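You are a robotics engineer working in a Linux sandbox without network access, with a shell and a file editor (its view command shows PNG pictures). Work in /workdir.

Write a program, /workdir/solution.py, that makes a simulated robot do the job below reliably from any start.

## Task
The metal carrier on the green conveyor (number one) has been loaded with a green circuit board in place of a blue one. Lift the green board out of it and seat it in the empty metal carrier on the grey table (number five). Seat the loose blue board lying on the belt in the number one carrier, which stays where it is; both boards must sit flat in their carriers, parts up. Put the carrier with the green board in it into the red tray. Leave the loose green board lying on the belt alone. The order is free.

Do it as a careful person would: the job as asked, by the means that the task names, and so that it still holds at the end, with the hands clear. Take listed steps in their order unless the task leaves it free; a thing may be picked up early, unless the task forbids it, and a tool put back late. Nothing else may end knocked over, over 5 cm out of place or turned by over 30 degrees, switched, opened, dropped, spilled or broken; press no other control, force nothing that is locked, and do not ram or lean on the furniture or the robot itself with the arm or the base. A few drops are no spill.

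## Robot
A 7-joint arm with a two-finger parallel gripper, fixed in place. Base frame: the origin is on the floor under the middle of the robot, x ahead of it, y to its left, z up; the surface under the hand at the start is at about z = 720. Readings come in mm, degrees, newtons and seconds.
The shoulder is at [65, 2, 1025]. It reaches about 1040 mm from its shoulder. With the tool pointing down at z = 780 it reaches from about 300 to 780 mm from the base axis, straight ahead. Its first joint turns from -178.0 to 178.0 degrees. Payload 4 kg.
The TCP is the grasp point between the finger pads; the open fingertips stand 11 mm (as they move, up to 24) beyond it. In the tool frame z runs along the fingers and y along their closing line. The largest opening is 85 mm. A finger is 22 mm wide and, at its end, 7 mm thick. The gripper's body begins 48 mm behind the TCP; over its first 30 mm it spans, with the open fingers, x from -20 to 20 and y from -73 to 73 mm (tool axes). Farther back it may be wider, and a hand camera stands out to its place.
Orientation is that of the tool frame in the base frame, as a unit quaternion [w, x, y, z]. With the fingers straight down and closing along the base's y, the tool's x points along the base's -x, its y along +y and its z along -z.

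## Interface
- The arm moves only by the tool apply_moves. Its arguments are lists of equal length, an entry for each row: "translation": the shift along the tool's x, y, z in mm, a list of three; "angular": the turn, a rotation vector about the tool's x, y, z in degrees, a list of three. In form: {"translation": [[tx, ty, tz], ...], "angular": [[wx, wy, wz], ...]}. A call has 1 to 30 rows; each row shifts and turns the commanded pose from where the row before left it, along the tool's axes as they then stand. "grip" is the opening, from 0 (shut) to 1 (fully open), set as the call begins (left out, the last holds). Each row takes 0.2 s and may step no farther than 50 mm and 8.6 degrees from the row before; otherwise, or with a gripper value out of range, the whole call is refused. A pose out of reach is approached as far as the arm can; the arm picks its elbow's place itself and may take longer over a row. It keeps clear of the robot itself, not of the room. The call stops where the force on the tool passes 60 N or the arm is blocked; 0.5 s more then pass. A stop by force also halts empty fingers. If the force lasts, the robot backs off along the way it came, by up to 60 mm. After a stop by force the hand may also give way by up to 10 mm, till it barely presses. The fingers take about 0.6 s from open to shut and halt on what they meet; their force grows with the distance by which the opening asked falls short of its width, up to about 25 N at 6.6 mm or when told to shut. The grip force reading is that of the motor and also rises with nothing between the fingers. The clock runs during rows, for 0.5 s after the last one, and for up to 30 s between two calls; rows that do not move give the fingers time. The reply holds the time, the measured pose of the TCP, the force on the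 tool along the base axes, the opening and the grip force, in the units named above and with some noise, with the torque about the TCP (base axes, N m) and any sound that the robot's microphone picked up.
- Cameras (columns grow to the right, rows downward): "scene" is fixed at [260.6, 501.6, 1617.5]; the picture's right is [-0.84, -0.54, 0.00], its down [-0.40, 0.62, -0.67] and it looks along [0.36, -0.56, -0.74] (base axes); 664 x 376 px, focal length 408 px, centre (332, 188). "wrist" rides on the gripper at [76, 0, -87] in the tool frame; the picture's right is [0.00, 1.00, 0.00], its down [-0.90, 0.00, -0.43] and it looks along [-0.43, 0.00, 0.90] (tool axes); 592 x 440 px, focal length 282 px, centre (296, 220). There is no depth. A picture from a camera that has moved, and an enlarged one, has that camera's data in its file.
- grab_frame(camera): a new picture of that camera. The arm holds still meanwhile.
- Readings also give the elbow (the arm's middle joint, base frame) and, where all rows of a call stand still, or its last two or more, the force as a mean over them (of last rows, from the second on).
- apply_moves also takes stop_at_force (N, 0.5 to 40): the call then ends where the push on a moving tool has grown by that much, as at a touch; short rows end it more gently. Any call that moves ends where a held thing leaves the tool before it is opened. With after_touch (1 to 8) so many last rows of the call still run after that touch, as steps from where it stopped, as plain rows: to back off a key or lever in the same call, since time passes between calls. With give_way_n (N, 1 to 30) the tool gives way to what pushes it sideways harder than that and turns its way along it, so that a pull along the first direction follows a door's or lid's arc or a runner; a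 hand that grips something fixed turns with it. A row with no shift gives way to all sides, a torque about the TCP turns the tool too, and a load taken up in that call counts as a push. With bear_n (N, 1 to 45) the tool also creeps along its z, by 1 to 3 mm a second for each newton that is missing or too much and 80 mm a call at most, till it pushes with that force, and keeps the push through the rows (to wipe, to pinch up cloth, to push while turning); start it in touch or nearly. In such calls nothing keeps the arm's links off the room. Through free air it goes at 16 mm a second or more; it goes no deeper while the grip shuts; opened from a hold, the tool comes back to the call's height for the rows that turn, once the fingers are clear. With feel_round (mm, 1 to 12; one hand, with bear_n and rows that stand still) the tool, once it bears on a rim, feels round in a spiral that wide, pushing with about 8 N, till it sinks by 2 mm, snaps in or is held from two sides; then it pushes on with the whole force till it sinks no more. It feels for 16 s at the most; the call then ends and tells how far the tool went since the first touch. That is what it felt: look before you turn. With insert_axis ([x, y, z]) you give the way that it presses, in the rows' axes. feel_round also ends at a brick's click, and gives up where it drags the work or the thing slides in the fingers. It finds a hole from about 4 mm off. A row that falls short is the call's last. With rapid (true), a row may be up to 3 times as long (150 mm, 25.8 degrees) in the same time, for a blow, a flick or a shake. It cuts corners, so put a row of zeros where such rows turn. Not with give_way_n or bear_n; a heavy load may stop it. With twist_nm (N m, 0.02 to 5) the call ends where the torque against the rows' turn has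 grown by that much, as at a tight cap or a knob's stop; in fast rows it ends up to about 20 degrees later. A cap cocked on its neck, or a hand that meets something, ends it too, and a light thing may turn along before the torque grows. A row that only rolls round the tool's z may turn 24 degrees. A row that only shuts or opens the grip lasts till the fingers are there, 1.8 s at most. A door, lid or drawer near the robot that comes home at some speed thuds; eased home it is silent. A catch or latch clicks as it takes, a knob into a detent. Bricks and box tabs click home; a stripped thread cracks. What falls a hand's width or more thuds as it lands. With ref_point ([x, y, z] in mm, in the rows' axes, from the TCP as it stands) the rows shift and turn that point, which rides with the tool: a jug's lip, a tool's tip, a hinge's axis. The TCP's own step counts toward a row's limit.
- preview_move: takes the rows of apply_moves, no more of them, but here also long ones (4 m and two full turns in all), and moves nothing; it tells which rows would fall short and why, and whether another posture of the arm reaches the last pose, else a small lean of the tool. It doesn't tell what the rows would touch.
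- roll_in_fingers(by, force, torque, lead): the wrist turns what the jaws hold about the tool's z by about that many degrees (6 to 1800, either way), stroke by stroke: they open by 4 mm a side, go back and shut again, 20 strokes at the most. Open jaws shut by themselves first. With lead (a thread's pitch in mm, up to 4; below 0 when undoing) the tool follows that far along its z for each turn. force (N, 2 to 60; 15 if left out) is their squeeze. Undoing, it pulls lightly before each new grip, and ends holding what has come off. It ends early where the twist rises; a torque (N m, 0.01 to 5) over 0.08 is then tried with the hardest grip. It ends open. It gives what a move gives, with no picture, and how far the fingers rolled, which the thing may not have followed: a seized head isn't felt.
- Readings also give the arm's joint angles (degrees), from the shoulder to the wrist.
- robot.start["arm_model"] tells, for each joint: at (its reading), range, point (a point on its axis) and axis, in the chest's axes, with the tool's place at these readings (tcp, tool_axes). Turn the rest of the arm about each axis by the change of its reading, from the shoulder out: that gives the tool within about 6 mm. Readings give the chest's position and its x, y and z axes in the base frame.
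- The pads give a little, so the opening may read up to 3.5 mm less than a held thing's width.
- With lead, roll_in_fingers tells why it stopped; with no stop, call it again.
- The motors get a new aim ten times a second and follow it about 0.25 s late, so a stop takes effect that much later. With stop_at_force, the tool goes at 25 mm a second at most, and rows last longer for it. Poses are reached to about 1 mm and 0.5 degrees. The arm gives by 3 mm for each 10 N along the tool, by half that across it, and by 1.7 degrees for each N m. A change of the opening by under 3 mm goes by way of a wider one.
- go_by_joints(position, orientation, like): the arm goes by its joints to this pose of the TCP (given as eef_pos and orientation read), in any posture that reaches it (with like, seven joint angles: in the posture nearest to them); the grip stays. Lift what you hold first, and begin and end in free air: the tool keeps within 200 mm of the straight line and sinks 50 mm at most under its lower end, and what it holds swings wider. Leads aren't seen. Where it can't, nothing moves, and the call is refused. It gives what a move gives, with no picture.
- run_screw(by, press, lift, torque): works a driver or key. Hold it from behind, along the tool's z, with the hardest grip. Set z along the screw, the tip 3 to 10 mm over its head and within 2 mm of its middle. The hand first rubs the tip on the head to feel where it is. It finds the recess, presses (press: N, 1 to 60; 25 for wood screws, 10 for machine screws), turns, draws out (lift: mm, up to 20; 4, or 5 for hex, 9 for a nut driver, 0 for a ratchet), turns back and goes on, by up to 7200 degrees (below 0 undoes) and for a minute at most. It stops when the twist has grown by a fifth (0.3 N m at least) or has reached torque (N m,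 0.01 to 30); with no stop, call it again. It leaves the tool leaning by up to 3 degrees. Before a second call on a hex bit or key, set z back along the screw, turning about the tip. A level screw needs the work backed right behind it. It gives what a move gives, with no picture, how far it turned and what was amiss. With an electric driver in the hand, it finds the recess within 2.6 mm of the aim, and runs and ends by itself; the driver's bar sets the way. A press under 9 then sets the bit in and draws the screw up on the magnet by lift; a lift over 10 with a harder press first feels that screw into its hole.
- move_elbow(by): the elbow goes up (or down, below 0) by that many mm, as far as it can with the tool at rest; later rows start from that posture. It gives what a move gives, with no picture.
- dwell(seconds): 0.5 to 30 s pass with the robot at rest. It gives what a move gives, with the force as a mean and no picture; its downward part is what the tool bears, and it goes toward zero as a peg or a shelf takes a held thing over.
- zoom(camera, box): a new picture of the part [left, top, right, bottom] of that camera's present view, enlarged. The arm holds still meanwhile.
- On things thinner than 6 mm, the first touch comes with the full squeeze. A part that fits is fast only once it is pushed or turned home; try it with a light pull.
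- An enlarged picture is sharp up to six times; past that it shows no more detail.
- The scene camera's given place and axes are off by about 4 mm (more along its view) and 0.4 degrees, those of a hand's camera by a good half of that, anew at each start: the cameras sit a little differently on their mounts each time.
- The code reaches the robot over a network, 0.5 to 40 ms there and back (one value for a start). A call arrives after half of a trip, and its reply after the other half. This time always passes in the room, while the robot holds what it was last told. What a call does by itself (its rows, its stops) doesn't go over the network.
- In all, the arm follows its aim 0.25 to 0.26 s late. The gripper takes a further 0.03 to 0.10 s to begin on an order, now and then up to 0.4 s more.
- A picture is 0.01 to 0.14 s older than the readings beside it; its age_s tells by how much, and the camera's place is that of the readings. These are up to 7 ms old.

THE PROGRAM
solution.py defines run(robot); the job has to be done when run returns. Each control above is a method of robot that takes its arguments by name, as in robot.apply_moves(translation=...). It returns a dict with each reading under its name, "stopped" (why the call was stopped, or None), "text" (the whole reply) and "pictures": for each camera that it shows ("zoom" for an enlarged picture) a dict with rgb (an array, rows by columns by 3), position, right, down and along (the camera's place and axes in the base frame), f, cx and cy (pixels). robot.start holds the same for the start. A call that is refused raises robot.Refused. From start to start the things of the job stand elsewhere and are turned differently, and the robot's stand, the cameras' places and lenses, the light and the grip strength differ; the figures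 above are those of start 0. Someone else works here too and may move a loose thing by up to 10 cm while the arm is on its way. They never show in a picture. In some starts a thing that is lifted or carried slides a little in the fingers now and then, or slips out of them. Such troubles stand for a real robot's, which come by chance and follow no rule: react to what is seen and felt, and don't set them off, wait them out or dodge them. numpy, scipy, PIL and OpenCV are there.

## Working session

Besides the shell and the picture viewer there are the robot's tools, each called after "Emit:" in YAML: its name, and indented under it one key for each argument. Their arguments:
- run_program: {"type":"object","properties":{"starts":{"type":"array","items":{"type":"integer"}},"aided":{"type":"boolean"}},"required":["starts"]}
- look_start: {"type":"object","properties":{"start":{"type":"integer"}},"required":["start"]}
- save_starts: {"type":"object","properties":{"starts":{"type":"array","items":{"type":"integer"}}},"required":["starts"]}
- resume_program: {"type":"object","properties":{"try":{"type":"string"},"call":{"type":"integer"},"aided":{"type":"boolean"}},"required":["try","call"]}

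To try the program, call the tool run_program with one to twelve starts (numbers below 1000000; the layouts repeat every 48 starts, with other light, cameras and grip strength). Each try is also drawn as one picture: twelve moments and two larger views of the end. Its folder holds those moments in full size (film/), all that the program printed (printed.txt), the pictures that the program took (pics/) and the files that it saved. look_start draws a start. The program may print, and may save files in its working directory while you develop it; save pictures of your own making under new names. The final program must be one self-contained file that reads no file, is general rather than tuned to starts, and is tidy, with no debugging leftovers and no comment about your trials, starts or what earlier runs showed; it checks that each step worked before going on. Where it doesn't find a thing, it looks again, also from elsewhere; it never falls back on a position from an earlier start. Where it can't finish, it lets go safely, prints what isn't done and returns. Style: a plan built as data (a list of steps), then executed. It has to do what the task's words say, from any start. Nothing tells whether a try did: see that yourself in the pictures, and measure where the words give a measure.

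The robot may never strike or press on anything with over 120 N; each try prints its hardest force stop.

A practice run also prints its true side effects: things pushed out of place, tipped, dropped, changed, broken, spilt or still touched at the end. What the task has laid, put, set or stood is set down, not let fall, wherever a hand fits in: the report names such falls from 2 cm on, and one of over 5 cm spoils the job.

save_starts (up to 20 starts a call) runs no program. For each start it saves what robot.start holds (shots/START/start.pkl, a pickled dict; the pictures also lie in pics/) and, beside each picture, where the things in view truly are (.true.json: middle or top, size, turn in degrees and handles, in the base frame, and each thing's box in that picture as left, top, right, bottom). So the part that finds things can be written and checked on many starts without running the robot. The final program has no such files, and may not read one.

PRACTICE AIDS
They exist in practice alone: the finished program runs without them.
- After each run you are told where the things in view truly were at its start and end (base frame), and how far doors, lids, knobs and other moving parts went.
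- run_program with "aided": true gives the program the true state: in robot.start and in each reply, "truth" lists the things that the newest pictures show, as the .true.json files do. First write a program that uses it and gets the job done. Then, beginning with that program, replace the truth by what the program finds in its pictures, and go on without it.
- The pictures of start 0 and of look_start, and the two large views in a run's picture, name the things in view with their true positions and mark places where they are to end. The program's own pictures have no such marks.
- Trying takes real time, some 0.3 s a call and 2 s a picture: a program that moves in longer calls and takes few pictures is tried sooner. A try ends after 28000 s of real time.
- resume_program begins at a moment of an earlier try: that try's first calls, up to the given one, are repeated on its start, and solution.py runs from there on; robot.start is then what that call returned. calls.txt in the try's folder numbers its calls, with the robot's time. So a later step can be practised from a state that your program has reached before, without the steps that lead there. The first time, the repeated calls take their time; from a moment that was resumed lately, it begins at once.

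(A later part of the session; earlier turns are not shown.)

```bash
cd /workdir; cat src/h_job.py
```

```text
# ---------------------------------------------------------------- the robot at work

STATIONS = {TABLE: [(-45, -400), (-45, -200), (-45, -600), (-140, -300), (-140, -550)],
            BELT: [(190, -450), (190, -100), (190, 150), (150, -280), (190, -620)]}
STATION_HEIGHT, STATION_LEAN = {TABLE: 1110.0, BELT: 1160.0}, {TABLE: 5.0, BELT: EYE_TILT}
AGREED, HANDY, CAUGHT = 0.55, 0.4, 5.0


class Mover:
    """Moves the hand and its load about the cell."""

    def __init__(self, robot):
        self.robot, self.arm = robot, Arm(robot)
        self.poses = {}
        self.layout = Layout(None, self.poses)
        self.loaded, self.astray = set(), set()
        self.held, self.grip = None, None
        self.cramped, self.inspected = False, False

    def face(self, name):
        """What a thing is known by in a picture: a loaded carrier by its board."""
        return DUE[name] if name in self.loaded else name

    def note(self, name, pose):
        self.poses[name] = pose
        for carrier in self.loaded:
            if name == carrier:
                self.poses[DUE[carrier]] = pose @ shift(z=SEAT)
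            elif name == DUE[carrier]:
                self.poses[carrier] = pose @ shift(z=-SEAT)

    def load(self):
        """The corners of each thing that the hand holds, in the tool frame."""
        return [put(inv(self.arm.tool) @ self.poses[name], outline(THINGS[name].model))
                for name in {self.held, self.face(self.held)} if name]

    def body(self):
        hand = hand_points(round(min(self.arm.opening, WIDEST)))
        return np.vstack([hand, skin(self.load())]) if self.held else hand

    def obstacles(self):
        return np.vstack([self.layout.blocks(self.held, self.face(self.held)), blocks_at(self.layout.cell, LOW_AIR)])

    def run_through(self, poses, **options):
        """Follow the poses. Tells whether a touch ended a guarded move; any other stop ends the step."""
        self.inspected = False
        self.arm.follow(poses, **options)
        if self.held:
            self.note(self.held, self.arm.tool @ inv(self.grip.tool))
            if 'left the tool' in (self.arm.stopped or '') or self.arm.opening < self.grip.width - 6:
                self.dropped()
        if self.arm.stopped and not options:
            self.layout.shunned.append(poses[-1])
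            self.cramped = True
            raise Again(self.arm.stopped)
        return bool(self.arm.stopped)

    def dropped(self):
        name, pose, self.held = self.held, self.poses[self.held], None
        self.astray.add(name)
        self.note(name, flat(*pose[:2, 3], self.layout.surface_under(pose) + THINGS[name].rests[0], yaw_of(pose)))
        self.back_up(30)
        self.arm.grip(WIDEST)
        raise Again(f'{THINGS[name].label} slipped out of the fingers')

    def corners(self, start, goal):
        """The ends, over the start and over the goal, of the lowest free way between them."""
        body, blocks, routes = self.body(), self.obstacles(), []
        for height in min(start[2, 3], goal[2, 3]) + np.arange(0, 380, 10):
            corners = [raised(pose, max(0, height - pose[2, 3])) for pose in (start, goal)]
            way = [within_reach(corners[0])] + leg(*corners, 35)
            routes.append((min(clearance(put(pose, body), blocks, 18) for pose in way), -height, corners))
            if routes[-1][0] >= 18:
                break
        room, _, corners = max(routes, key=lambda route: route[:2])
        if room < 2:
            raise Again('no free way for the hand')
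        return corners

    def go(self, goal):
        """Up, across and down to the goal. A load goes straight over the gap between belt and table."""
        stops, surface = [self.arm.aim], self.layout.surface_under(goal)
        if self.held and surface != self.layout.surface_under(self.arm.aim):
            stops += self.corners(stops[0], self.layout.to_bank(self.poses[self.held], surface) @ stops[0])
        stops += [*self.corners(stops[-1], goal), goal]
        poses = [pose for a, b in zip(stops, stops[1:]) for pose in leg(a, b, 35)] + [within_reach(goal)]
        self.arm.set_elbow(poses)
        self.run_through(poses)

    def settle(self, goal, within):
        """Short, guarded moves till the hand stands within a tolerance of the goal. False at a touch."""
        for _ in range(5):
            if self.run_through(leg(self.arm.aim, goal, 5, reach=False) or [goal], stop_at_force=5):
                return False
            if np.abs((self.arm.tool - goal)[:3, 3]).max() < within:
                break
        return True

    def feel_down(self, goal, pace):
        self.run_through(leg(self.arm.aim, goal, pace, reach=False), stop_at_force=3)

    def back_up(self, height, pace=6):
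        self.run_through(leg(self.arm.aim, raised(self.arm.aim, height), pace, reach=False))

    def let_go(self, opening):
        self.held = None
        self.arm.grip(opening)
        self.back_up(35)

    def let_go_inside_rim(self):
        """Fingertips that are spread inside a carrier's rim would drag it along, so they leave it barely open."""
        self.held = None
        self.arm.grip(self.grip.width + EASED)
        self.back_up(3, 2.5)
        self.let_go(self.grip.width + SPREAD)


class Looker(Mover):
    """Finds and measures the things with the hand camera."""

    def __init__(self, robot):
        super().__init__(robot)
        self.lens = robot.start['pictures']['wrist']
        self.eye = inv(self.arm.tool) @ View(self.lens).pose
        self.mount, self.calibrated = np.eye(4), False
        self.view, self.portraits = self.preview(self.arm.tool), {}

    def screens(self, tool, load=True):
        return [put(tool, part) for part in finger_parts(self.arm.opening) + (self.load() if load else [])]

    def preview(self, tool):
        """The camera as it would stand with the hand in a pose, to tell what it would show."""
        place = zip(('right', 'down', 'along', 'position'), (tool @ self.eye)[:3].T)
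        return View({**self.lens, **dict(place)}, self.mount, self.screens(tool))

    def look(self, model=None, pose=None, border=18, load=True):
        """A new picture, enlarged on a part if one is given; the load is masked in it unless it is the subject."""
        if model is None:
            picture = self.robot.grab_frame(camera='wrist')['pictures']['wrist']
        else:
            sight = self.preview(self.arm.tool)
            pixels, size = sight.project(put(pose, outline(model))), np.array(sight.rgb.shape[1::-1])
            extent = np.ptp(pixels, axis=0) + 2 * border * sight.scale(pose)
            half = size / 2 * np.clip((extent / size).max(), 1 / 6, 1)
            middle = np.clip((pixels.min(0) + pixels.max(0)) / 2, half, size - half)
            box = [int(round(limit)) for limit in (*(middle - half), *(middle + half))]
            picture = self.robot.zoom(camera='wrist', box=box)['pictures']['zoom']
        self.view = View(picture, self.mount, self.screens(self.arm.tool, load))
        return self.view

    def vantage(self, name, like):
        """A free pose, turned like the given one, that shows most of a thing and keeps a load low over a surface."""
        points = put(self.poses[name], THINGS[name].model.edges[::3, :3])
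        sight, body, blocks, options = self.preview(like), self.body(), self.obstacles(), []
        sides = (0, -20, 20, -32, 32) if self.held else [0]
        for distance, ahead, aside in itertools.product((190, 240, 300, 380), (0, 12, 22, 28), sides):
            offset = points.mean(0) - put(sight.pose @ turn(ahead, aside), (0, 0, distance))
            tool = within_reach(shift(*offset) @ like, 340, 715)
            merit = (sight.shows(put(like @ inv(tool), points)).mean() - distance / 1500 - np.hypot(ahead, aside) / 300
                     + clearance(put(tool, body), blocks, 18) / 9)
            if self.held:
                overhang = self.layout.to_bank(tool @ inv(self.grip.tool), self.layout.surface_under(self.poses[name]))
                merit -= apart(overhang, shift()) / 40 + tool[2, 3] / 600 + apart(tool, self.arm.tool) / 2000
            options.append((merit, tool))
        return max(options, key=lambda option: option[0])[1]

    def overhead(self, name):
        """A turn of the hand in which the camera looks straight down on a thing."""
        near = apart(self.arm.tool, self.poses[name]) < 60
        return aimed(heading_of(self.arm.tool) if near else angle_of(self.poses[name][:3, 3] - SHOULDER), EYE_TILT)

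    def recognise(self, name, guess, least=AGREED):
        """Where the last picture shows the thing at or near a guess, or None."""
        thing = THINGS[name]
        agreed, pose = locate(self.view, thing.model, guess)
        if agreed < least and name in self.portraits:
            agreed, pose = locate_by_print(self.view, *self.portraits[name])
        if agreed < least or thing.model is BACK and not is_plain(self.view, pose):
            return None
        return pose if not thing.colour or colour_of(self.view, pose) == thing.colour else None

    def confirm(self, name, guess, least=AGREED):
        """Look closely for a thing near a guess, and note its pose if it is there."""
        model = THINGS[name].model
        self.look(model, guess)
        pose = self.recognise(name, guess, least)
        if pose is None or self.mistaken(name, pose):
            return False
        if self.layout.lies_flat(name, pose, 1.4 if self.calibrated else 9):
            place = self.view.ground(self.view.project(pose[:3, 3]), self.layout.rest_under(name, pose))
            pose = fit(self.view, model, flat(*place, yaw_of(pose)), 3, (2.4 * model.slack,))[1]
            if model is BOARD and self.view.shows(put(pose, underside(BOARD))).all():
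                self.portraits[name] = self.view, pose
        self.note(name, pose)
        return True

    def mistaken(self, name, pose):
        """Whether a green board that was seen is the other one."""
        if name == 'spare':
            return pose[2, 3] > BELT + SEAT / 2
        if name != 'green' or self.layout.surface_under(pose) == TABLE:
            return False
        if 'green' not in self.poses:
            return pose[2, 3] < BELT + SEAT / 2
        return apart(pose, self.poses['green']) > min(200, apart(pose, self.poses.get('spare', shift())))

    def scan(self, names, surface):
        """Look for things on a surface in one wide picture. Gives the names of those that were found."""
        view, (xs, ys), found = self.look(), ZONES[surface], []

        def allowed(points):
            x, y, _ = np.moveaxis(put(inv(self.layout.cell), points), -1, 0)
            return (x > xs[0]) & (x < xs[1]) & (y > ys[0]) & (y < ys[1])

        for name in names:
            thing, options = THINGS[name], []
            for rest in thing.rests:
                middle = flat(*view.ground(view.centre * (1, 0.7), surface + rest), 0)
                options += sweep(view, thing.model, middle, 350, 180, thing.model.grain, allowed)
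            guesses = [pose for score, pose in sorted(options, key=lambda option: -option[0])
                       if score > thing.model.likely and not self.mistaken(name, pose)
                       and (not thing.colour or colour_of(view, pose) == thing.colour)]
            if any(self.confirm(name, guess) for guess in guesses[:3]):
                found.append(name)
        return found

    def search(self, names, surface, also=()):
        """Go from station to station till the things are found. Gives the names of those that were not."""
        for x, y in STATIONS[surface]:
            if names:
                like = self.arm.tool if self.held else aimed(yaw_of(self.layout.cell), STATION_LEAN[surface])
                offset = put(self.layout.cell, (x, y, STATION_HEIGHT[surface])) - (like @ self.eye)[:3, 3]
                self.go(within_reach(shift(*offset) @ like, 340, 715))
                found = self.scan([*names, *also], surface)
                names, also = ([name for name in group if name not in found] for group in (names, also))
        return names

    def hunt(self, name):
        """Look round for a thing, then everywhere; for a board, on both its sides. Gives the name of what was found."""
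        last, sides = self.poses[name], [name, OTHER_SIDE[name]] if name in OTHER_SIDE else [name]
        surfaces = sorted(THINGS[name].surfaces, key=lambda surface: surface != self.layout.surface_under(last))
        around = [shift(x, y) @ last for x, y in itertools.product((0, -75, 75), repeat=2)]
        self.go(within_reach(raised(self.arm.aim, 80), 340, 715))
        for side in sides:
            spots = around if THINGS[side].model is BOARD else []
            if self.scan([side], surfaces[0]) or any(self.confirm(side, spot) for spot in spots):
                return side
        for surface, side in itertools.product(surfaces, sides):
            if not self.search([side], surface):
                return side
        raise Lost(f'{THINGS[name].label} is nowhere to be seen')

    def find(self, name, like=None):
        """Measure a thing anew from close by, wherever it has got to."""
        name = self.face(name)
        thing = THINGS[name]
        self.go(self.vantage(name, self.overhead(name) if like is None else like))
        if self.confirm(name, self.poses[name], thing.model.sure):
            return
        if self.hunt(name) != name:
            del self.poses[name]
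            self.astray.add(OTHER_SIDE[name])
            raise Again(f'{thing.label} has turned over')
        self.go(self.vantage(name, self.overhead(name) if like is None else like))
        if not self.confirm(name, self.poses[name]):
            raise Again(f'{thing.label} cannot be made out')

    def revisit(self, name, like):
        """Measure a thing anew; if it has moved, the step has to be planned anew."""
        planned = self.poses[name]
        self.find(name, like)
        change = inv(planned) @ self.poses[name]
        if np.linalg.norm(change[:3, 3]) > 5 or np.linalg.norm(twist(change)) > 4:
            raise Again(f'{THINGS[name].label} has moved')

    def regard_load(self, border=18):
        """Measure how the held thing sits in the fingers. Tells whether it was seen."""
        name = self.face(self.held)
        self.look(THINGS[name].model, self.poses[name], border, load=False)
        for sag, pitch in itertools.product((0, 6), (0, -7, 7, -14, 14)):
            guess = raised(self.arm.tool @ turn(y=pitch) @ inv(self.arm.tool) @ self.poses[name], -sag)
            pose = self.recognise(name, guess)
            if pose is not None:
                self.note(name, pose)
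                self.grip = self.grip._replace(tool=inv(self.poses[self.held]) @ self.arm.tool)
                return True
        return False

    def check_seat(self, carrier):
        """Look whether the board lies on the carrier's posts, inside its rim."""
        board = DUE[carrier]
        self.loaded.discard(carrier)
        self.find(board)
        pose = self.poses[board]
        level = self.layout.lies_flat(carrier, pose @ shift(z=-SEAT))
        agreed, rim = fit(self.view, RIM, pose @ shift(z=-SEAT), 3 if level else 6)
        inside = (np.abs(put(inv(rim) @ pose, underside(BOARD)) - SEAT * UP) < (32.8, 48.8, 1.6)).all()
        if inside and agreed > (0.35 if level else RIM.sure):
            self.loaded.add(carrier)
            self.note(board, pose)
        return carrier in self.loaded


class Handler(Looker):
    """Picks things up and sets them down. A goal is a method of Layout that lists a thing's targets."""

    def pick(self, name, grip):
        self.arm.grip(WIDEST)
        self.revisit(name, self.poses[name] @ grip.tool)
        self.arm.grip(grip.width + SPREAD)
        near, grasp = (self.poses[name] @ shift(z=height) @ grip.tool for height in (14, 0))
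        self.go(raised(near, 22))
        if not (self.settle(near, 1.5) and self.settle(grasp, 0.7)):
            self.layout.shunned.append(grasp)
            self.back_up(35)
            raise Again(f'the fingers met something on their way to {THINGS[name].label}')
        self.arm.grip(0)
        if not max(0.3, grip.width - 4) < self.arm.opening < grip.width + 2.5:
            self.layout.shunned.append(grasp)
            self.let_go(grip.width + SPREAD)
            raise Again(f'the fingers did not close on {THINGS[name].label}')
        self.loaded = {carrier for carrier in self.loaded if DUE[carrier] != name}
        self.held, self.grip = name, Grip(inv(self.poses[name]) @ self.arm.tool, self.arm.opening, 1.0)
        self.lift_off(name)

    def lift_off(self, name):
        """Raise the held thing a little. From under an overhang it is first drawn out on the level."""
        for room in 3, 12, 20:
            low = self.layout.way_out(name, room) @ self.arm.aim
            self.run_through(leg(self.arm.aim, low, 3, reach=False), stop_at_force=5)
            self.back_up(10, 2.5)
            if self.arm.burden < CAUGHT:
                return
            self.run_through(leg(self.arm.aim, low, 2.5, reach=False))
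        self.let_go(self.grip.width + SLACK)
        raise Again(f'{THINGS[name].label} is caught')

    def take(self, name, grips, goal, least=0.0):
        """Have the thing in the hand, by a grip that suits the goal. False if there is no such grip."""
        if self.held not in (None, name):
            self.park()
        if not self.held:
            choice = self.layout.choose(name, self.layout.takes(name, grips), goal(self.layout, name))
            if choice.score <= least:
                return False
            self.pick(name, choice.grip)
        return True

    def aim(self, goal):
        """The best target for the thing as it is held; with none, the thing is put aside."""
        name = self.held
        choice = self.layout.choose(name, [self.grip], goal(self.layout, name))
        if choice.grip:
            return choice.target
        if goal is Layout.free_spots:
            raise Lost(f'no place to set {THINGS[name].label} down')
        self.park()
        raise Again(f'{THINGS[name].label} cannot be brought to its place by this grip')

    def set_down(self, target):
        self.go(raised(target @ self.grip.tool, 45))
        self.regard_load()
        goal = target @ self.grip.tool
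        if self.settle(raised(goal, 40), 2.5) and self.settle(raised(goal, 10), 1.5):
            self.feel_down(raised(goal, -8), 1.5)
        if self.arm.tool[2, 3] > goal[2, 3] + 18:
            self.layout.shunned.append(goal)
            self.back_up(45)
            raise Again('something is in the way')
        self.note(self.held, shift(*(self.arm.tool - goal)[:2, 3]) @ target)
        self.let_go(self.grip.width + SLACK)

    def park(self):
        self.set_down(self.aim(Layout.free_spots))

    def insert(self, carrier):
        """Line the held board up with the carrier, both seen in one picture, and lower it inside the rim."""
        board, place = self.held, inv(self.poses[carrier]) @ self.aim(Layout.seats)

        def over(height):
            return raised(self.poses[carrier] @ place @ self.grip.tool, height)

        self.go(over(25))
        if not self.regard_load():
            self.park()
            raise Again(f'{THINGS[board].label} cannot be made out in the fingers')
        for tries_left in reversed(range(5)):
            self.settle(over(6), 1.2)
            if not self.regard_load(12):
                break
            self.view.hide([put(self.poses[board], outline(BOARD) * (1, 1, 0.14))])
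            agreed, rim = fit(self.view, RIM, self.poses[carrier])
            if agreed < 0.45:
                break
            self.note(carrier, rim)
            self.settle(over(5), 0.8)
            self.feel_down(over(-3), 0.8)
            tips = put(self.grip.tool, tip_points(round(self.grip.width)))[:, 2].min()
            sunk = over(POCKET)[2, 3] - self.arm.tool[2, 3]
            if sunk > (min(tips, POCKET) / 2 if tries_left else -1):
                return self.let_go_inside_rim()
        self.back_up(30)
        raise Again(f'{THINGS[board].label} does not go into {THINGS[carrier].label}')
```

```bash
cd /workdir; cat src/i_plan.py; cat build.py; cat t3.py
```

```text
class Job(Handler):
    """The steps of the job, each with the test of whether it is done."""

    def find_cell(self):
        for _ in range(4):
            line = find_yellow_line(self.view)
            cell = None if line is None else find_cell(self.view, line)
            if cell is not None:
                self.layout.cell, self.cramped = cell, True
                return
            step = 40 * UP if line is None else 150 * line[:3, 1]
            self.arm.swing_to(shift(*step) @ self.arm.aim)
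            self.look()
        raise Lost('the emergency stop beside the yellow line is nowhere to be seen')

    def knows_cell(self):
        return self.layout.cell is not None

    def ease_arm(self):
        """Come into an easy posture, high over the table."""
        if self.arm.tool[2, 3] < 1070:
            self.arm.follow(leg(self.arm.aim, raised(self.arm.aim, 1070 - self.arm.aim[2, 3]), 20))
        along = np.clip(put(inv(self.layout.cell), SHOULDER)[1], -400, -200)
        self.arm.swing_to(self.layout.cell @ shift(-130, along, 1070) @ aimed(0, EYE_TILT if self.held else 5))
        self.run_through([])
        self.cramped = False

    def is_at_ease(self):
        chain = self.arm.chain
        return not self.cramped and (self.inspected or chain.comfort(chain.stance(self.arm.joints)) > 0)

    def survey(self):
        missing = (self.search([name for name in ('five', 'tray') if name not in self.poses], TABLE)
                   + self.search([name for name in ('green', 'blue') if name not in self.poses], BELT, ['spare']))
        if missing:
            raise Again('not seen: ' + ', '.join(THINGS[name].label for name in missing))
        self.note('one', self.poses['green'] @ shift(z=-SEAT))

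    def knows_parts(self):
        return 'one' in self.poses

    def calibrate(self):
        """Find how the camera sits on its mount, from three views of the green board."""
        sights, corners = [], underside(BOARD)
        for swing in 40, 0, -40:
            heading = angle_of(self.poses['green'][:3, 3] - SHOULDER) + swing
            self.go(self.vantage('green', aimed(heading, EYE_TILT + 5)))
            self.look(BOARD, self.poses['green'])
            pose = self.recognise('green', self.poses['green'])
            if pose is None:
                self.find('green')
                raise Again('the green board has moved')
            sights.append((self.view.given, inv(self.view.pose) @ pose))
        rest = flat(*pose[:2, 3], BELT + SEAT, yaw_of(pose))

        def errors(values):
            seen = [put(camera @ nudge(values[:6]) @ board, corners) for camera, board in sights]
            return np.r_[np.ravel(seen - put(rest @ nudge(values[6:]), corners)), values[:6] / (5, 5, 0.7, 5, 0.7, 0.7)]

        solved = least_squares(errors, np.zeros(9))
        if np.abs(solved.fun[:-6]).max() > 1.5:
            raise Again('the views of the green board disagree')
        self.mount, self.calibrated = nudge(solved.x[:6]), True
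        self.note('green', rest @ nudge(solved.x[6:]))
        self.note('one', self.poses['green'] @ shift(z=-SEAT))

    def is_calibrated(self):
        return self.calibrated

    def recover(self):
        name = self.astray.pop()
        if name not in self.loaded or not self.check_seat(name) and len(self.layout.stack(name)) == 1:
            self.find(name)

    def misses_nothing(self):
        return not self.astray

    def lay_ready(self, name):
        """Set a thing down nearby, where the next step has room."""
        if not self.take(name, THINGS[name].grips, Layout.handy_spots, self.layout.handiness(name) / 5):
            raise Lost(f'no better place for {THINGS[name].label} can be reached')
        self.set_down(self.aim(Layout.handy_spots))
        self.find(name)

    def lies_ready(self, name):
        if name in DUE and self.layout.is_burdened(name) or name in map(DUE.get, self.loaded):
            return True
        if self.held == name:
            return abs(self.grip.width - BY_ROWS[0].width) < 5
        return self.layout.handiness(name) > HANDY

    def turn_back(self, board):
        """Take an overturned board by one end, stand it past upright on the other, and let it tip over."""
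        back = OTHER_SIDE[board]
        if not self.take(back, FOR_TURNING, Layout.upended, HANDY / 2):
            return self.lay_ready(back)
        self.set_down(self.aim(Layout.upended))
        pose = self.poses.pop(back)
        self.note(board, flat(*pose[:2, 3], self.layout.surface_under(pose) + PINS, yaw_of(pose)))
        self.find(board)

    def is_parts_up(self, board):
        return board in self.poses

    def seat(self, carrier):
        board = DUE[carrier]
        if set(self.layout.stack(carrier)) - {carrier, board}:
            raise Lost(f'{THINGS[carrier].label} is not empty')
        if not self.take(board, BY_ROWS, Layout.seats):
            self.find(board)
            raise Again(f'no way to take {THINGS[board].label}')
        self.revisit(carrier, self.aim(Layout.seats) @ self.grip.tool)
        self.insert(carrier)
        if not self.check_seat(carrier):
            raise Again(f'{THINGS[board].label} does not lie flat in {THINGS[carrier].label}')

    def is_seated(self, carrier):
        return carrier in self.loaded and (carrier == 'five' or self.layout.lies_flat(carrier, self.poses[carrier]))

    def stow(self, carrier):
        if not self.take(carrier, BY_WALLS, Layout.tray_places):
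            if self.take(DUE[carrier], BY_ROWS, Layout.free_spots):
                self.park()
            raise Again(f'no way to take {THINGS[carrier].label}')
        self.go(raised(self.aim(Layout.tray_places) @ self.grip.tool, 70))
        if not self.confirm('tray', self.poses['tray'], TRAY.sure):
            self.find('tray', self.arm.tool)
        self.set_down(self.aim(Layout.tray_places))
        self.check_seat(carrier)

    def is_stowed(self, carrier):
        pose = self.poses[carrier]
        return self.held != carrier and self.layout.in_tray(pose) and self.layout.lies_flat(carrier, pose)

    def inspect(self):
        self.arm.grip(WIDEST)
        self.find('tray')
        for carrier in DUE:
            self.check_seat(carrier)
        self.inspected = True

    def is_inspected(self):
        return self.inspected

    def withdraw(self):
        """Set down what is still held, on a free spot or else right below, and raise the hand."""
        if self.held:
            with contextlib.suppress(Again, Lost):
                self.park()
        if self.held:
            self.feel_down(raised(self.arm.aim, TABLE - self.arm.aim[2, 3]), 4)
            self.let_go(self.grip.width + SLACK)
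        if self.knows_cell():
            self.run_through(leg(self.arm.aim, raised(self.arm.aim, 60), 10))


# ---------------------------------------------------------------- the plan

Step = namedtuple('Step', 'name act done things tries needs optional', defaults=((), False))
CELL_FOUND, PARTS_FOUND = 'find the cell', 'find the parts'
GREEN_UP, GREEN_SEATED = 'have the green board parts up', 'seat the green board in carrier five'
BLUE_UP, BLUE_SEATED = 'have the blue board parts up', 'seat the blue board in carrier one'
STOWED = 'put carrier five into the red tray'
PLAN = [
    Step(CELL_FOUND, Job.find_cell, Job.knows_cell, [], 2),
    Step('ease the arm', Job.ease_arm, Job.is_at_ease, [], 12, [CELL_FOUND], optional=True),
    Step(PARTS_FOUND, Job.survey, Job.knows_parts, [], 2, [CELL_FOUND]),
    Step('calibrate the hand camera', Job.calibrate, Job.is_calibrated, [], 3, [PARTS_FOUND], optional=True),
    Step('find what has slipped', Job.recover, Job.misses_nothing, [], 16, [PARTS_FOUND], optional=True),
    Step(GREEN_UP, Job.turn_back, Job.is_parts_up, ['green'], 10, [PARTS_FOUND]),
    Step('make room round carrier five', Job.lay_ready, Job.lies_ready, ['five'], 6, [GREEN_UP], optional=True),
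    Step('lay the green board ready', Job.lay_ready, Job.lies_ready, ['green'], 6, [GREEN_UP], optional=True),
    Step(GREEN_SEATED, Job.seat, Job.is_seated, ['five'], 12, [GREEN_UP]),
    Step(STOWED, Job.stow, Job.is_stowed, ['five'], 10, [GREEN_SEATED]),
    Step(BLUE_UP, Job.turn_back, Job.is_parts_up, ['blue'], 10, [PARTS_FOUND]),
    Step('lay the blue board ready', Job.lay_ready, Job.lies_ready, ['blue'], 8, [BLUE_UP], optional=True),
    Step(BLUE_SEATED, Job.seat, Job.is_seated, ['one'], 12, [BLUE_UP]),
    Step('inspect the work', Job.inspect, Job.is_inspected, [], 4, [STOWED, BLUE_SEATED]),
]


def next_step(job, tries, stuck):
    """The first step that is not done, has what it needs and is worth a try; and the steps done before it."""
    done = set()
    for step in PLAN:
        if done.issuperset(step.needs):
            if step.done(job, *step.things):
                done.add(step.name)
            elif tries[step.name] > 0 and step.name not in stuck:
                return step, done
    return None, done


def run(robot):
    job, tries, stuck = Job(robot), {step.name: step.tries for step in PLAN}, set()
    while True:
        step, done = next_step(job, tries, stuck)
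        if step is None:
            break
        tries[step.name] -= 1
        print(step.name)
        try:
            step.act(job, *step.things)
            stuck.clear()
        except (Again, robot.Refused, ValueError, cv2.error) as trouble:
            print(f'  did not work: {trouble}')
        except Lost as trouble:
            print(f'  given up for now: {trouble}')
            stuck.add(step.name)
    try:
        job.withdraw()
    except (Again, Lost, robot.Refused) as trouble:
        print(f'could not clear the hand: {trouble}')
    for step in PLAN:
        if step.name not in done and not step.optional:
            print(f'NOT DONE: {step.name}')
import glob,sys
fs=sorted(glob.glob('/workdir/src/*.py'))
if 'final' in sys.argv: fs=[f for f in fs if 'z_dev' not in f]
open('/workdir/solution.py','w').write('\n\n\n'.join(open(f).read().strip('\n') for f in fs)+'\n')
from dev import *
import lines,sys
for s in map(int,sys.argv[1:]):
    o,a=lines.frame(s);D=lines.things(s);L=Layout(flat(*o,0,a),{})
    for n,z in (('green',873),('blue',851),('five',720),('tray',720)): L.poses[n]=flat(*D[n][0][:2],z,D[n][1])
    L.poses['one']=L.poses['green']@shift(z=-23)
    def G(c):
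        if not c.grip: return '0'
        t=c.grip.tool;return f"{c.score:.2f}/w{c.grip.width}L{tilt_of(t):.0f}m{c.grip.merit:.2f}"
    t=time.time();f=L.handiness('five');out=f"{s} five {f:.2f}"
    if f<HANDY:
        c=L.choose('five',L.takes('five',BY_WALLS+BY_ONE_WALL),L.handy_spots('five'));out+=f" -> {G(c)}"
        if c.grip: out+=f" d{apart(c.target,L.poses['five']):.0f}";L.poses['five']=c.target
    c=L.choose('green',L.takes('green',BY_ROWS),L.seats('green'));out+=f" seat {G(c)}"
    L.poses['green']=c.target
    c=L.choose('five',L.takes('five',BY_WALLS),L.tray_places('five'));out+=f" tray {G(c)}"
    if c.grip: e=inv(L.poses['tray'])@c.target;out+=f" {e[0,3]:.0f},{e[1,3]:.0f},{yaw_of(e)%180:.0f}"
    f=L.handiness('blue');out+=f" | blue {f:.2f}"
    if f<HANDY:
        c=L.choose('blue',L.takes('blue',ANY_BOARD_GRIP),L.handy_spots('blue'));out+=f" -> {G(c)}"
        if c.grip: out+=f" d{apart(c.target,L.poses['blue']):.0f} t{wrap(yaw_of(c.target)-yaw_of(L.poses['blue'])):.0f}";L.poses['blue']=c.target
    out+=f" seat {G(L.choose('blue',L.takes('blue',BY_ROWS),L.seats('blue')))} {time.time()-t:.1f}s"
    print(out,flush=True)
```

```bash
cd /workdir; ls runs | tail -5; cat lg.sh; cat runs/024_start86/printed.txt | head -80; cat mkres.py; cat src/z_dev.py
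```

```text
020_start87
021_start86
022_start86
023_start86
024_start86
#!/bin/bash
# condensed log
f=$(ls -d runs/$1* | head -1)/log.txt
sed -e "s/{'stop_at_force': \([0-9]*\)}/s\1/; s/{'grip': \([0-9.]\{1,4\}\)[0-9]*}/G\1/; s/stopped in row \([0-9]*\): the force on the tool changed.*/TOUCH\1/; s/, /,/g; s/^ *//" $f | sed -n "${2:-1},${3:-9999}p"
  did not work: the green board has turned over
  did not work: the green board slipped out of the fingers
  did not work: the green board slipped out of the fingers
import pickle,subprocess,sys
import numpy as np
subprocess.run(['python3','build.py'])
st=pickle.load(open('shots/38/start.pkl','rb'))
am={k:np.asarray(v).tolist() for k,v in st['arm_model'].items()}
d=pickle.load(open('runs/020_start86/L14.pkl','rb'));m=(np.linalg.inv(d['given'])@d['pose']).tolist()
open('solution.py','a').write(f'''
_init=Job.__init__
def _i2(s,robot):
    robot.start=dict(robot.start)
    robot.start.setdefault('arm_model',{am!r})
    robot.start['pictures']=robot.grab_frame(camera='wrist')['pictures']
    _init(s,robot)
    s.layout.cell=flat(595,235,0,0);s.mount=np.array({m!r});s.calibrated=True
    s.poses.update(green=flat(546.6,-83.6,721,-90),one=flat(853,-84,850,-90),five=flat(445.5,39.6,720,29.9),tray=flat(445,-150,720,-87.8),blue=flat(860,109,851,-143.3),spare=flat(832,-411,851,-82))
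    s.astray.add('green')
Job.__init__=_i2
''')
print('ok')


# ======== DEV LOGGING ========
import pickle as _pk, time as _tm
def _P(p): return f"({p[0,3]:.1f} {p[1,3]:.1f} {p[2,3]:.1f} y{wrap(yaw_of(p)):.1f} t{tilt_of(p):.1f})"
_n=[0]
import builtins as _b
_log=None
def print(*a):
    _b.print(*a,file=_log)
    if str(a[0]).startswith(('  did','  giv','NOT','could')): _b.print(*a)
class _Proxy:
    def __init__(s,r): s._r=r; s.start=r.start; s.Refused=r.Refused; s.k=0
    def __getattr__(s,name):
        f=getattr(s._r,name)
        def g(**kw):
            s.k+=1
            r=f(**kw)
            if name in('apply_moves','go_by_joints','move_elbow'):
                ex={k:v for k,v in kw.items() if k in('grip','stop_at_force','by')}
                snd=[l for l in r['text'].split('\n') if l.split(':')[0] not in('clock','eef_pos','orientation','contact_force','torque','grip_width','grip_force','joint angles','elbow','chest position','chest axes',"joints allow a turn about the tool's z of") and 'mean' not in l and not l.startswith('stopped')]
                print(f"    #{s.k} t{r['clock']:.0f} n{len(kw.get('translation',[]))} {ex or ''} {r['eef_pos']} F{r['contact_force']} g{r['grip_width']} q{[round(a) for a in r['joint angles']]} {(r['stopped'] or '')[:60]} {' '.join(snd)[:150]}")
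            return r
        return g
_locate=locate
def locate(view,model,guess,*a,**k):
    q,p=_locate(view,model,guess,*a,**k);_n[0]+=1
    nm={BOARD.size:'board',CARRIER.size:'carrier' if len(model.edges)>len(RIM_EDGES) else 'rim',TRAY.size:'tray'}[model.size] if model is not BACK else 'back'
    print(f"    L{_n[0]} {nm} q{q:.2f} {_P(p)} from {_P(guess)} s{view.scale(p):.1f}")
    _pk.dump(dict(rgb=view.rgb,given=view.given,pose=view.pose,f=view.f,centre=view.centre,free=view.free>0,model=nm,guess=guess,res=p,q=q,a=a,k=k),open(f'L{_n[0]}.pkl','wb'))
    return q,p
_fit=fit
def fit(view,model,pose,*a,**k):
    q,p=_fit(view,model,pose,*a,**k)
    if model is RIM:
        _n[0]+=1;print(f"    L{_n[0]} rim q{q:.2f} {_P(p)} from {_P(pose)} s{view.scale(p):.1f}")
        _pk.dump(dict(rgb=view.rgb,given=view.given,pose=view.pose,f=view.f,centre=view.centre,free=view.free>0,model='rim',guess=pose,res=p,q=q,a=a,k=k),open(f'L{_n[0]}.pkl','wb'))
    return q,p
_lbp=locate_by_print
def locate_by_print(view,*a):
    q,p=_lbp(view,*a);print(f"    PRINT q{q:.2f} {_P(p) if q else ''}");return q,p
_sweep=sweep
def sweep(view,model,guess,reach,swing,grain,allowed=None):
    r=_sweep(view,model,guess,reach,swing,grain,allowed)
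    if allowed: print('    sweep',model.size[0],guess[2,3].round(),[f"{s:.2f}{_P(p)}" for s,p in r])
    return r
_pick=Job.pick
def _pk2(s,name,grip):
    print(f"    PICK {name} w{grip.width} m{grip.merit:.2f} at {_P(s.poses[name])} tips {put(grip.tool,tip_points(grip.width))[:,2].min():.1f} tool {_P(s.poses[name]@grip.tool)}");return _pick(s,name,grip)
Job.pick=_pk2
_cal=Job.calibrate
def _c2(s):
    _cal(s);print('    MOUNT',s.mount[:3,3].round(2),twist(s.mount).round(2))
Job.calibrate=_c2
_rl=Job.regard_load
def _r2(s,*x):
    a=s.grip.tool;r=_rl(s,*x);d=a@inv(s.grip.tool);print('    INHAND',r,d[:3,3].round(2),twist(d).round(2));return r
Job.regard_load=_r2
_run=run
def run(robot):
    global _log
    _log=open('log.txt','w',buffering=1);t=_tm.process_time();_run(_Proxy(robot));print('cpu',round(_tm.process_time()-t))
```

```bash
cd /workdir; cat src/a_geo.py src/b_models.py src/c_cell.py src/f_arm.py
```

```text
"""Swap the green board in carrier one for the blue one; put the green one, in carrier five, into the red tray.

The hand camera finds the cell and the parts by their edges. PLAN, at the end, lists the steps, each with a test of
whether it is done; run takes the first open step again and again, so that what has slipped or moved is made good.
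"""
import contextlib
import itertools
from collections import namedtuple
from functools import lru_cache

import cv2
import numpy as np
from scipy import fft
from scipy.optimize import least_squares
from scipy.spatial.transform import Rotation

# ---------------------------------------------------------------- poses (4 x 4, mm and degrees)


def shift(x=0.0, y=0.0, z=0.0):
    pose = np.eye(4)
    pose[:3, 3] = x, y, z
    return pose


def turn(x=0.0, y=0.0, z=0.0):
    pose = np.eye(4)
    pose[:3, :3] = cv2.Rodrigues(np.radians([x, y, z], dtype=float))[0]
    return pose


def flat(x, y, z, yaw):
    return shift(x, y, z) @ turn(z=yaw)


def framed(origin, axes):
    pose = shift(*origin)
    pose[:3, :3] = np.transpose(axes)
    return pose


def inv(pose):
    return np.linalg.inv(pose)


def put(pose, points):
    return np.asarray(points, float) @ pose[:3, :3].T + pose[:3, 3]


def angle_of(vector):
    return np.degrees(np.arctan2(vector[1], vector[0]))


def yaw_of(pose):
    return angle_of(pose[:2, 1]) - 90


def tilt_of(pose):
    return np.degrees(np.arccos(min(1.0, abs(pose[2, 2]))))


def wrap(angle, period=360):
    return (angle + period / 2) % period - period / 2


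def twist(pose):
    return Rotation.from_matrix(pose[:3, :3]).as_rotvec(degrees=True)


def apart(a, b):
    return np.linalg.norm(a[:2, 3] - b[:2, 3])


def between(a, b, share):
    pose = a @ turn(*(share * twist(inv(a) @ b)))
    pose[:3, 3] = a[:3, 3] + share * (b[:3, 3] - a[:3, 3])
    return pose


def cuboid(x, y, z):
    return np.array(list(itertools.product(x, y, z)), float)


# ---------------------------------------------------------------- the parts
# A part's frame lies in the middle of its underside. An edge is a row of: a point, the normal
# towards the brighter side, and the direction from which the edge can be seen.

UP = np.array([0.0, 0.0, 1.0])
Model = namedtuple('Model', 'edges tone signed size period grain likely sure slack freedom spans',
                   defaults=(6, (1.5, 1.0, 0.6, 0.5)))


def rectangle(x, y, z, sx, sy, bright=1, facing=0, pitch=1.5, corner=0.4):
    rows = []
    for nx, ny, depth, length in (1, 0, sx, sy), (-1, 0, sx, sy), (0, 1, sy, sx), (0, -1, sy, sx):
        half, out = length / 2 - corner, np.array([nx, ny, 0.0])
        for run in np.linspace(-half, half, max(2, round(2 * half / pitch))):
            point = (x, y, z) + out * depth / 2 + (ny * run, nx * run, 0)
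            rows.append([*point, *(-bright * out), *(facing * out if facing else UP)])
    return np.array(rows)


def circle(x, y, z, diameter, bright=1, pitch=1.0):
    angles = np.linspace(0, 2 * np.pi, round(np.pi * diameter / pitch), endpoint=False)
    out = np.column_stack([np.cos(angles), np.sin(angles), 0 * angles])
    return np.hstack([(x, y, z) + out * diameter / 2, -bright * out, 0 * out + UP])


def mirrored(x, y):
    return list(itertools.product((-x, x), (-y, y)))


SOCKETS = ([(-23.5, y, 5.8, 9.65) for y in (-31, -19.45, -7.9, 3.6, 17.2, 30.5)]
           + [(24.5, y, 5.8, 22.15) for y in (-22, 1.55, 26)]
           + [(-9.5, 40.1, 9.65, 5.8), (1, 40.1, 9.65, 5.8), (-3, -40, 7.25, 5.8)])
CHIPS = [(6, 22, 3.9, 10.2), (-5, 13, 3.9, 6.2), (-15, 10, 3.9, 6.2), (9, 10.5, 3.9, 6.2)]
BOARD_EDGES = np.vstack(
    [rectangle(x, y, 11, sx, sy) for x, y, sx, sy in SOCKETS]
    + [rectangle(x, y, 11, sx - 1.6, sy - 1.6, -1) for x, y, sx, sy in SOCKETS]
    + [rectangle(x, y, 3.2, sx, sy, -1) for x, y, sx, sy in CHIPS]
    + [circle(x, y, 1.6, 5.4, pitch=0.6) for x, y in mirrored(27.5, 43.5)]
    + [rectangle(1, -3, 3.2, 9.2, 9.2), circle(12, -37, 11, 13, -1)])
BACK_EDGES = np.vstack([rectangle(0, 0, 11, 62, 94)] + [circle(x, y, 11, 5.4, -1) for x, y in mirrored(27.5, 43.5)])
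RIM_EDGES = np.vstack([rectangle(x, 0, 26, 2, 100, pitch=2) for x in (-33, 33)]
                      + [rectangle(0, y, 26, 12.8, 2, pitch=0.7) for y in (-49, 49)])
POST_EDGES = np.vstack([circle(x, y, 23, 8) for x, y in mirrored(27, 42)])
TRAY_EDGES = np.vstack([rectangle(0, 0, 34, 159.5, 119, facing=-1, pitch=3, corner=9),
                        rectangle(0, 0, 1, 159, 118, facing=1, pitch=3, corner=9)])

BOARD = Model(BOARD_EDGES, (1, 0, 0), True, (62, 94, 12), 360, grain=1.25, likely=0.15, sure=0.55, slack=0.2)
BACK = Model(BACK_EDGES, (-1.8, 0.9, 0.9), True, (62, 94, 12), 180, grain=2.5, likely=0.35, sure=0.62, slack=0.3,
             spans=(6, 4, 2, 1, 0.6))
CARRIER = Model(np.vstack([RIM_EDGES, POST_EDGES]), (0.3, 0.4, 0.3), False, (68, 100, 26), 180,
                grain=1.6, likely=0.33, sure=0.7, slack=0.25)
RIM = CARRIER._replace(edges=RIM_EDGES)
TRAY = Model(TRAY_EDGES, (1, -0.5, -0.5), True, (160, 120, 35), 180, grain=2.5, likely=0.55, sure=0.85, slack=1.2,
             freedom=3, spans=(5, 3, 3))
PINS, PRINT, SEAT, POCKET, TRAY_FLOOR = 1.0, 2.4, 23.0, 3.0, 4.0


def outline(model):
    x, y, z = model.size
    return cuboid((-x / 2, x / 2), (-y / 2, y / 2), (0, z))


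def underside(model):
    return outline(model)[::2]


# ---------------------------------------------------------------- the hand (tool frame) and the arm's reach

SHOULDER, WRIST_BACK = np.array([60.0, 0.0, 1025.0]), 309.5
WIDEST, FINGER_HALF = 85.0, 11.0
EYE_TILT = 25.5


def fingertip(opening):
    """How far the fingertips stand beyond the TCP."""
    return np.sqrt(57.15 ** 2 - (opening / 2 - 5) ** 2) - 32.15


def finger_parts(opening):
    inner, tip = opening / 2, fingertip(opening)
    one = [np.vstack([cuboid((-11, 11), (inner, inner + 7), [tip]),
                      cuboid((-11, 11), (inner, inner + 14), [tip - 38])]),
           cuboid((-13, 13), (inner, inner + 31), (tip - 52, tip - 36)),
           np.vstack([cuboid((-19, 19), (inner, inner + 14), [tip - 44]), cuboid((-19, 19), (7, 22), [-76])]),
           np.vstack([cuboid((-13, 13), (inner + 19, inner + 31), [tip - 44]), cuboid((-13, 13), (40, 70), [-80])])]
    palm = np.vstack([cuboid((-16, 16), (-22, 22), [-47]), cuboid((-16, 16), (-42, 42), [-78])])
    return one + [part * (1, -1, 1) for part in one] + [palm]


BODY_PARTS = [cuboid((-38, 38), (-42, 42), (-135, -98)), cuboid((-52, -29), (-17, 17), (-116, -78)),
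              cuboid((64, 102), (-17, 17), (-112, -78)), cuboid((35, 78), (-46, 46), (-160, -135)),
              cuboid((-45, 45), (-45, 45), (-250, -170)), cuboid((-65, 65), (-65, 65), (-370, -250))]


def skin(parts, pitch=9.0):
    """Points over convex parts that are given by their corners."""
    points = np.vstack([np.linspace(a, b, int(np.linalg.norm(a - b) / pitch) + 2)
                        for part in parts for a, b in itertools.combinations(part, 2)])
    return np.vstack([*parts, points[np.unique(points // pitch, axis=0, return_index=True)[1]]])


@lru_cache(maxsize=None)
def hand_points(opening):
    return skin(finger_parts(opening) + BODY_PARTS)


@lru_cache(maxsize=None)
def tip_points(opening):
    ends = cuboid((-FINGER_HALF, FINGER_HALF), (opening / 2, opening / 2 + 7), fingertip(opening) - np.array([0, 12]))
    return skin([ends, ends * (1, -1, 1)], 1.2)


def aimed(heading, lean):
    """Fingers down, leaning towards the heading, with the camera on that side."""
    return turn(z=heading) @ turn(y=-lean) @ turn(x=180)


def wrist_of(tool):
    return tool[:3, 3] - WRIST_BACK * tool[:3, 2] - SHOULDER


def heading_of(tool):
    return angle_of(tool[:2, 1]) + 90


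def off_radial(tool):
    return wrap(heading_of(tool) - angle_of(wrist_of(tool)))


def within_reach(tool, near=310.0, far=727.0):
    """The pose, shifted on the level towards or away from the shoulder as far as the arm needs."""
    wrist = wrist_of(tool)
    out = np.hypot(*wrist[:2])
    fitting = np.clip(out, *np.sqrt(np.maximum(np.square([near, far]) - wrist[2] ** 2, 280 ** 2)))
    return shift(*(wrist[:2] * (fitting / out - 1))) @ tool


def arm_ease(tool):
    """1 where the arm stands at ease, 0 at its limits, less beyond them."""
    stretch = np.linalg.norm(wrist_of(tool))
    return min(1.0, (725 - stretch) / 20, (stretch - 310) / 40, (125 - abs(off_radial(tool))) / 25)


# ---------------------------------------------------------------- the cell
# Its frame lies under the emergency stop, x towards the conveyor. A block is: x, y, its two sizes, yaw, top.

TABLE, BELT, YELLOW_LINE, STOP_CAP = 720.0, 850.0, -154.0, 803.0
ZONES = {TABLE: ((-400, 0), (-820, -50)), BELT: ((165, 335), (-850, 330))}
BANKS = {TABLE: (-330, -60), BELT: (200, 300)}
NEAR_CLAMP = [(123, -530, 66, 70, 45, 892), (157, -559, 38, 46, 0, 880), (145, -475, 48, 104, 0, 864),
              (120, -495, 24, 24, 0, 914), (148, -528, 24, 24, 0, 914)]
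FAR_CLAMP = [(372, -228, 66, 70, 45, 892), (324, -202, 42, 46, 0, 880), (358, -273, 88, 96, 0, 864),
             (378, -244, 75, 26, -42, 914), (375, -138, 54, 78, 0, 877)]
FURNITURE = ([(4.5, -459, 8, 750, 0, 822), (-45, 169, 204, 446, 0, 793), (0, 0, 48, 48, 0, 815),
              (27, -850, 45, 50, 0, 1400), (-190, -875, 410, 60, 0, 1100),
              (98, -100, 78, 1500, 0, 897), (146, -100, 20, 1500, 0, 854), (400, -100, 112, 1500, 0, 854)]
             + [(x, y + along, *rest) for along in (0, 500) for x, y, *rest in NEAR_CLAMP]
             + [(x, y + along, *rest) for along in (0, -500) for x, y, *rest in FAR_CLAMP])
CARRIER_PARTS = ([(x, 0, 2, 100, 0, SEAT + POCKET) for x in (-33, 33)]
                 + [(0, y, 13, 2, 0, SEAT + POCKET) for y in (-49, 49)]
                 + [(x, y, 8, 8, 0, SEAT) for x, y in mirrored(27, 42)])
LOW_AIR = [(-200, -100, 400, 1500, 0, TABLE + 25), (250, -100, 190, 1500, 0, BELT + 5)]


def blocks_at(pose, blocks):
    blocks = np.array(blocks, float)
    blocks[:, :2] = put(pose, blocks[:, :3] * (1, 1, 0))[:, :2]
    blocks[:, 4] += yaw_of(pose)
    blocks[:, 5] += pose[2, 3]
    return blocks


def solid(model):
    x, y, z = model.size
    if model is TRAY:
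        return ([(side * (x / 2 - 2), 0, 4, y, 0, z) for side in (-1, 1)]
                + [(0, side * (y / 2 - 2), x, 4, 0, z) for side in (-1, 1)])
    return [(0, 0, x, y, 0, z)]


def gaps(points, block):
    """How far the points lie outside a block, along each of its axes."""
    x, y, sx, sy, yaw, top = block
    local = ((points[:, 0] - x) + 1j * (points[:, 1] - y)) * np.exp(-1j * np.radians(yaw))
    return np.array([abs(local.real) - sx / 2, abs(local.imag) - sy / 2, points[:, 2] - top])


def clearance(points, blocks, enough):
    """The least distance from the points to the blocks, counted up to what is enough."""
    least = enough
    for block in blocks:
        low = points[points[:, 2] < block[-1] + least]
        if len(low):
            least = min(least, np.sqrt((np.maximum(gaps(low, block), 0) ** 2).sum(0).min()))
    return least


def sinking(points, blocks):
    """How far the points have to rise to be out of the blocks."""
    outside = np.hstack([gaps(points, block) for block in blocks])
    return np.max(-outside[2, (outside[:2] < 0.7).all(0)], initial=0)


# ---------------------------------------------------------------- moving


    """The step did not work, and may be tried anew."""


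class Lost(Exception):
    """The step cannot be done."""


def raised(pose, height):
    return shift(z=height) @ pose


def leg(start, goal, pace, reach=True):
    """Poses from start to goal, easing in and out. The hand turns by way of its outward heading."""
    swing = off_radial(goal) - off_radial(start) + wrap(angle_of(wrist_of(goal)) - angle_of(wrist_of(start)))
    if abs(swing) > 270:
        swing = wrap(swing)
    unswung = goal.copy()
    unswung[:3, :3] = (turn(z=-swing) @ goal)[:3, :3]
    turning = np.hypot(swing, np.linalg.norm(twist(inv(start) @ unswung)))
    length = max(np.linalg.norm((goal - start)[:3, 3]) / pace, turning / min(7.5, 2 + pace / 5))
    rows = int(np.ceil(1.57 * length - 1e-6))
    poses = []
    for share in (1 - np.cos(np.linspace(0, np.pi, rows + 1)[1:])) / 2:
        pose = between(start, unswung, share)
        pose[:3, :3] = (turn(z=share * swing) @ pose)[:3, :3]
        poses.append(within_reach(pose) if reach else pose)
    return poses


Stance = namedtuple('Stance', 'joints tool jacobian elbow')


class Chain:
    """Foresees how the joints follow the hand: they turn as little as they can at each step."""

    def __init__(self, start):
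        self.model = start['arm_model']
        self.chest = framed(start['chest position'], start['chest axes'])

    def stance(self, joints):
        link, points, axes = self.chest, [], []
        for angle, point, axis in zip(np.subtract(joints, self.model['at']), self.model['point'], self.model['axis']):
            points.append(put(link, point))
            axes.append(link[:3, :3] @ axis)
            link = link @ shift(*point) @ turn(*np.multiply(axis, angle)) @ shift(*np.negative(point))
        tool = link @ framed(self.model['tcp'], self.model['tool_axes'])
        jacobian = np.hstack([np.cross(axes, tool[:3, 3] - points) / 1000, axes]).T
        return Stance(np.array(joints), tool, jacobian, points[3][2])

    def step(self, stance, tool):
        error = np.r_[np.degrees((tool - stance.tool)[:3, 3] / 1000), twist(tool @ inv(stance.tool))]
        damped = stance.jacobian @ stance.jacobian.T + 1e-5 * np.eye(6)
        return self.stance(stance.joints + stance.jacobian.T @ np.linalg.solve(damped, error))

    def comfort(self, stance, poses=()):
        """1 or more if the joints keep off their ends, the wrist stays bent and the elbow high along the poses."""
        stances = list(itertools.accumulate(poses, self.step, initial=stance))
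        joints = np.array([each.joints for each in stances])
        room = np.array(self.model['range'])[:, 1] - np.abs(joints)
        return min(1.25, np.delete(room, 3, axis=1).min() / 15, joints[:, 5].min() / 22,
                   (min(each.elbow for each in stances) - 1000) / 50)

    def swivels(self, stance, sense):
        """Stances with the hand at rest and the elbow ever higher (sense 1) or lower (sense -1)."""
        rest = stance.tool
        for _ in range(14):
            free = 10 * np.linalg.svd(stance.jacobian)[2][-1]
            stance = max((self.step(self.stance(stance.joints + way), rest) for way in (free, -free)),
                         key=lambda each: sense * each.elbow)
            yield stance


class Arm:
    """The robot's controls, in poses of the base frame. tool is the measured pose, aim the commanded one."""

    def __init__(self, robot):
        self.robot, self.chain = robot, Chain(robot.start)
        self.note(robot.start)
        self.aim = self.tool

    def note(self, reply):
        self.tool = shift(*reply['eef_pos'])
        self.tool[:3, :3] = Rotation.from_quat(np.roll(reply['orientation'], -1)).as_matrix()
        self.opening, self.joints, self.stopped = reply['grip_width'], reply['joint angles'], reply['stopped']
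        self.burden = -reply['contact_force'][2]

    def follow(self, poses, **options):
        """A row to each pose in turn, till something stops the arm."""
        self.stopped = None
        while poses and not self.stopped:
            last, rows = self.aim, []
            while poses and len(rows) < 30:
                row = inv(last) @ poses[0]
                excess = max(np.linalg.norm(row[:3, 3]) / 48, np.linalg.norm(twist(row)) / 8.3)
                if excess > 1:
                    row = between(np.eye(4), row, 1 / np.ceil(excess))
                else:
                    poses = poses[1:]
                rows.append(row)
                last = last @ row
            self.note(self.robot.apply_moves(translation=[row[:3, 3].tolist() for row in rows],
                                             angular=[twist(row).tolist() for row in rows], **options))
            miss = np.linalg.norm((self.tool - last)[:3, 3])
            self.aim = self.tool if self.stopped or miss > 2.5 else between(last, self.tool, 0.3)
            if not self.stopped and miss > 25:
                self.stopped = 'the arm fell short'

    def set_elbow(self, poses):
        """Raise or lower the elbow where that lets the arm follow the poses in more comfort."""
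        for _ in range(2):
            now = self.chain.stance(self.joints)
            comfort = self.chain.comfort(now, poses)
            if comfort >= 1:
                return
            merit, rise = max((self.chain.comfort(other, poses) - abs(other.elbow - now.elbow) / 2000,
                               other.elbow - now.elbow)
                              for sense in (1, -1) for other in self.chain.swivels(now, sense))
            if merit < comfort + 0.15:
                return
            self.note(self.robot.move_elbow(by=float(rise)))

    def grip(self, opening):
        self.note(self.robot.apply_moves(translation=[[0, 0, 0]] * 3, angular=[[0, 0, 0]] * 3,
                                         grip=float(np.clip(opening / WIDEST, 0, 1))))

    def swing_to(self, tool):
        """Go by the joints, into the posture with the elbow up and a little to the left."""
        like = [35 + angle_of(tool[:2, 3]), 20, 60, 90, -20, 80, 20]
        orientation = np.roll(Rotation.from_matrix(tool[:3, :3]).as_quat(), 1)
        self.note(self.robot.go_by_joints(position=tool[:3, 3].tolist(), orientation=orientation.tolist(),
                                          like=[float(angle) for angle in like]))
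        self.aim = self.tool


# ---------------------------------------------------------------- ways to hold the parts

Grip = namedtuple('Grip', 'tool width merit')
SPREAD, SLACK, EASED = 14, 8, 3.3


def pinch(x, y, z, heading, lean, width, merit):
    """A grip about a point of a part, with the fingertips' lowest edge at the point's height."""
    sine, cosine = np.sin(np.radians(lean)), np.cos(np.radians(lean))
    ahead = np.sign(lean) * (FINGER_HALF * cosine - 3) if abs(lean) > 15 else 0
    place = flat(x, y, z + FINGER_HALF * abs(sine), heading) @ shift(ahead)
    return Grip(place @ aimed(0, lean) @ shift(z=-fingertip(width)), width, merit)


BY_ROWS = [pinch(0.5, y, 1.5, heading, lean, 54, 1 - abs(y) / 70 - abs(lean - 25) / 100)
           for heading in (-90, 90) for lean in range(20, 50, 5) for y in (0, -11, 11, -21, 21)]
BY_END = [pinch(-4.2, 40.1, 3.4, heading, lean, 6, 0.8 - abs(lean - 25) / 100)
          for heading in (0, 180) for lean in (-40, -30, -20, -10, 0, 10, *range(20, 55, 5))]
BY_ONE_ROW = [pinch(x, y, 3.4, heading, lean, 6, 0.6 - abs(lean - 25) / 100)
              for heading in (-90, 90) for lean in (-20, -5, 10, 25, 35, 45)
              for x, y in ((24.5, -17), (24.5, 1.5), (24.5, 26), (-23.5, -19.5), (-23.5, 3.6))]
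BY_ROW_ENDS = [pinch(x, y, 2.0, heading, lean, width, 0.5 - abs(lean - 30) / 100)
               for x, y, width, heading, lean in (
                   (-24.5, -0.2, 71, 0, 30), (-22.5, -0.2, 71, 0, 35), (-21, -0.2, 71, 0, 45), (27, 2, 70, 0, 30),
                   (26, 2, 70, 180, 40), (24.5, 2, 70, 180, 45), (24, 2, 70, 180, 50), (-24, -0.2, 71, 180, 30))]
ANY_BOARD_GRIP = BY_ROWS + BY_END + BY_ONE_ROW + BY_ROW_ENDS
BY_EDGES = [pinch(0, y, 2, heading, lean, 62, 1 - abs(y) / 70 - abs(lean - 10) / 100)
            for heading in (-90, 90) for lean in (-20, -5, 10, 25, 40) for y in (0, -12, 12, -25, 25)]
FOR_TURNING = [pinch(0, -30 * side, 2, 90 * side, 55, 62, 1.0) for side in (-1, 1)]
BY_WALLS = [pinch(0, y, 6, heading, lean, 68, (1 - abs(y) / 50 - abs(lean) / 150) * (1 if lean >= 0 else 0.4))
            for heading in (-90, 90) for lean in (-25, -12, 0, 12, 25) for y in (0, -15, 15, -28, 28)]
BY_ONE_WALL = [pinch(x, y, 8, heading, lean, 2, 0.5 - abs(y) / 150 - lean / 150)
               for heading in (-90, 90) for lean in (0, 25) for x in (-33, 33) for y in (0, -18, 18)]
```

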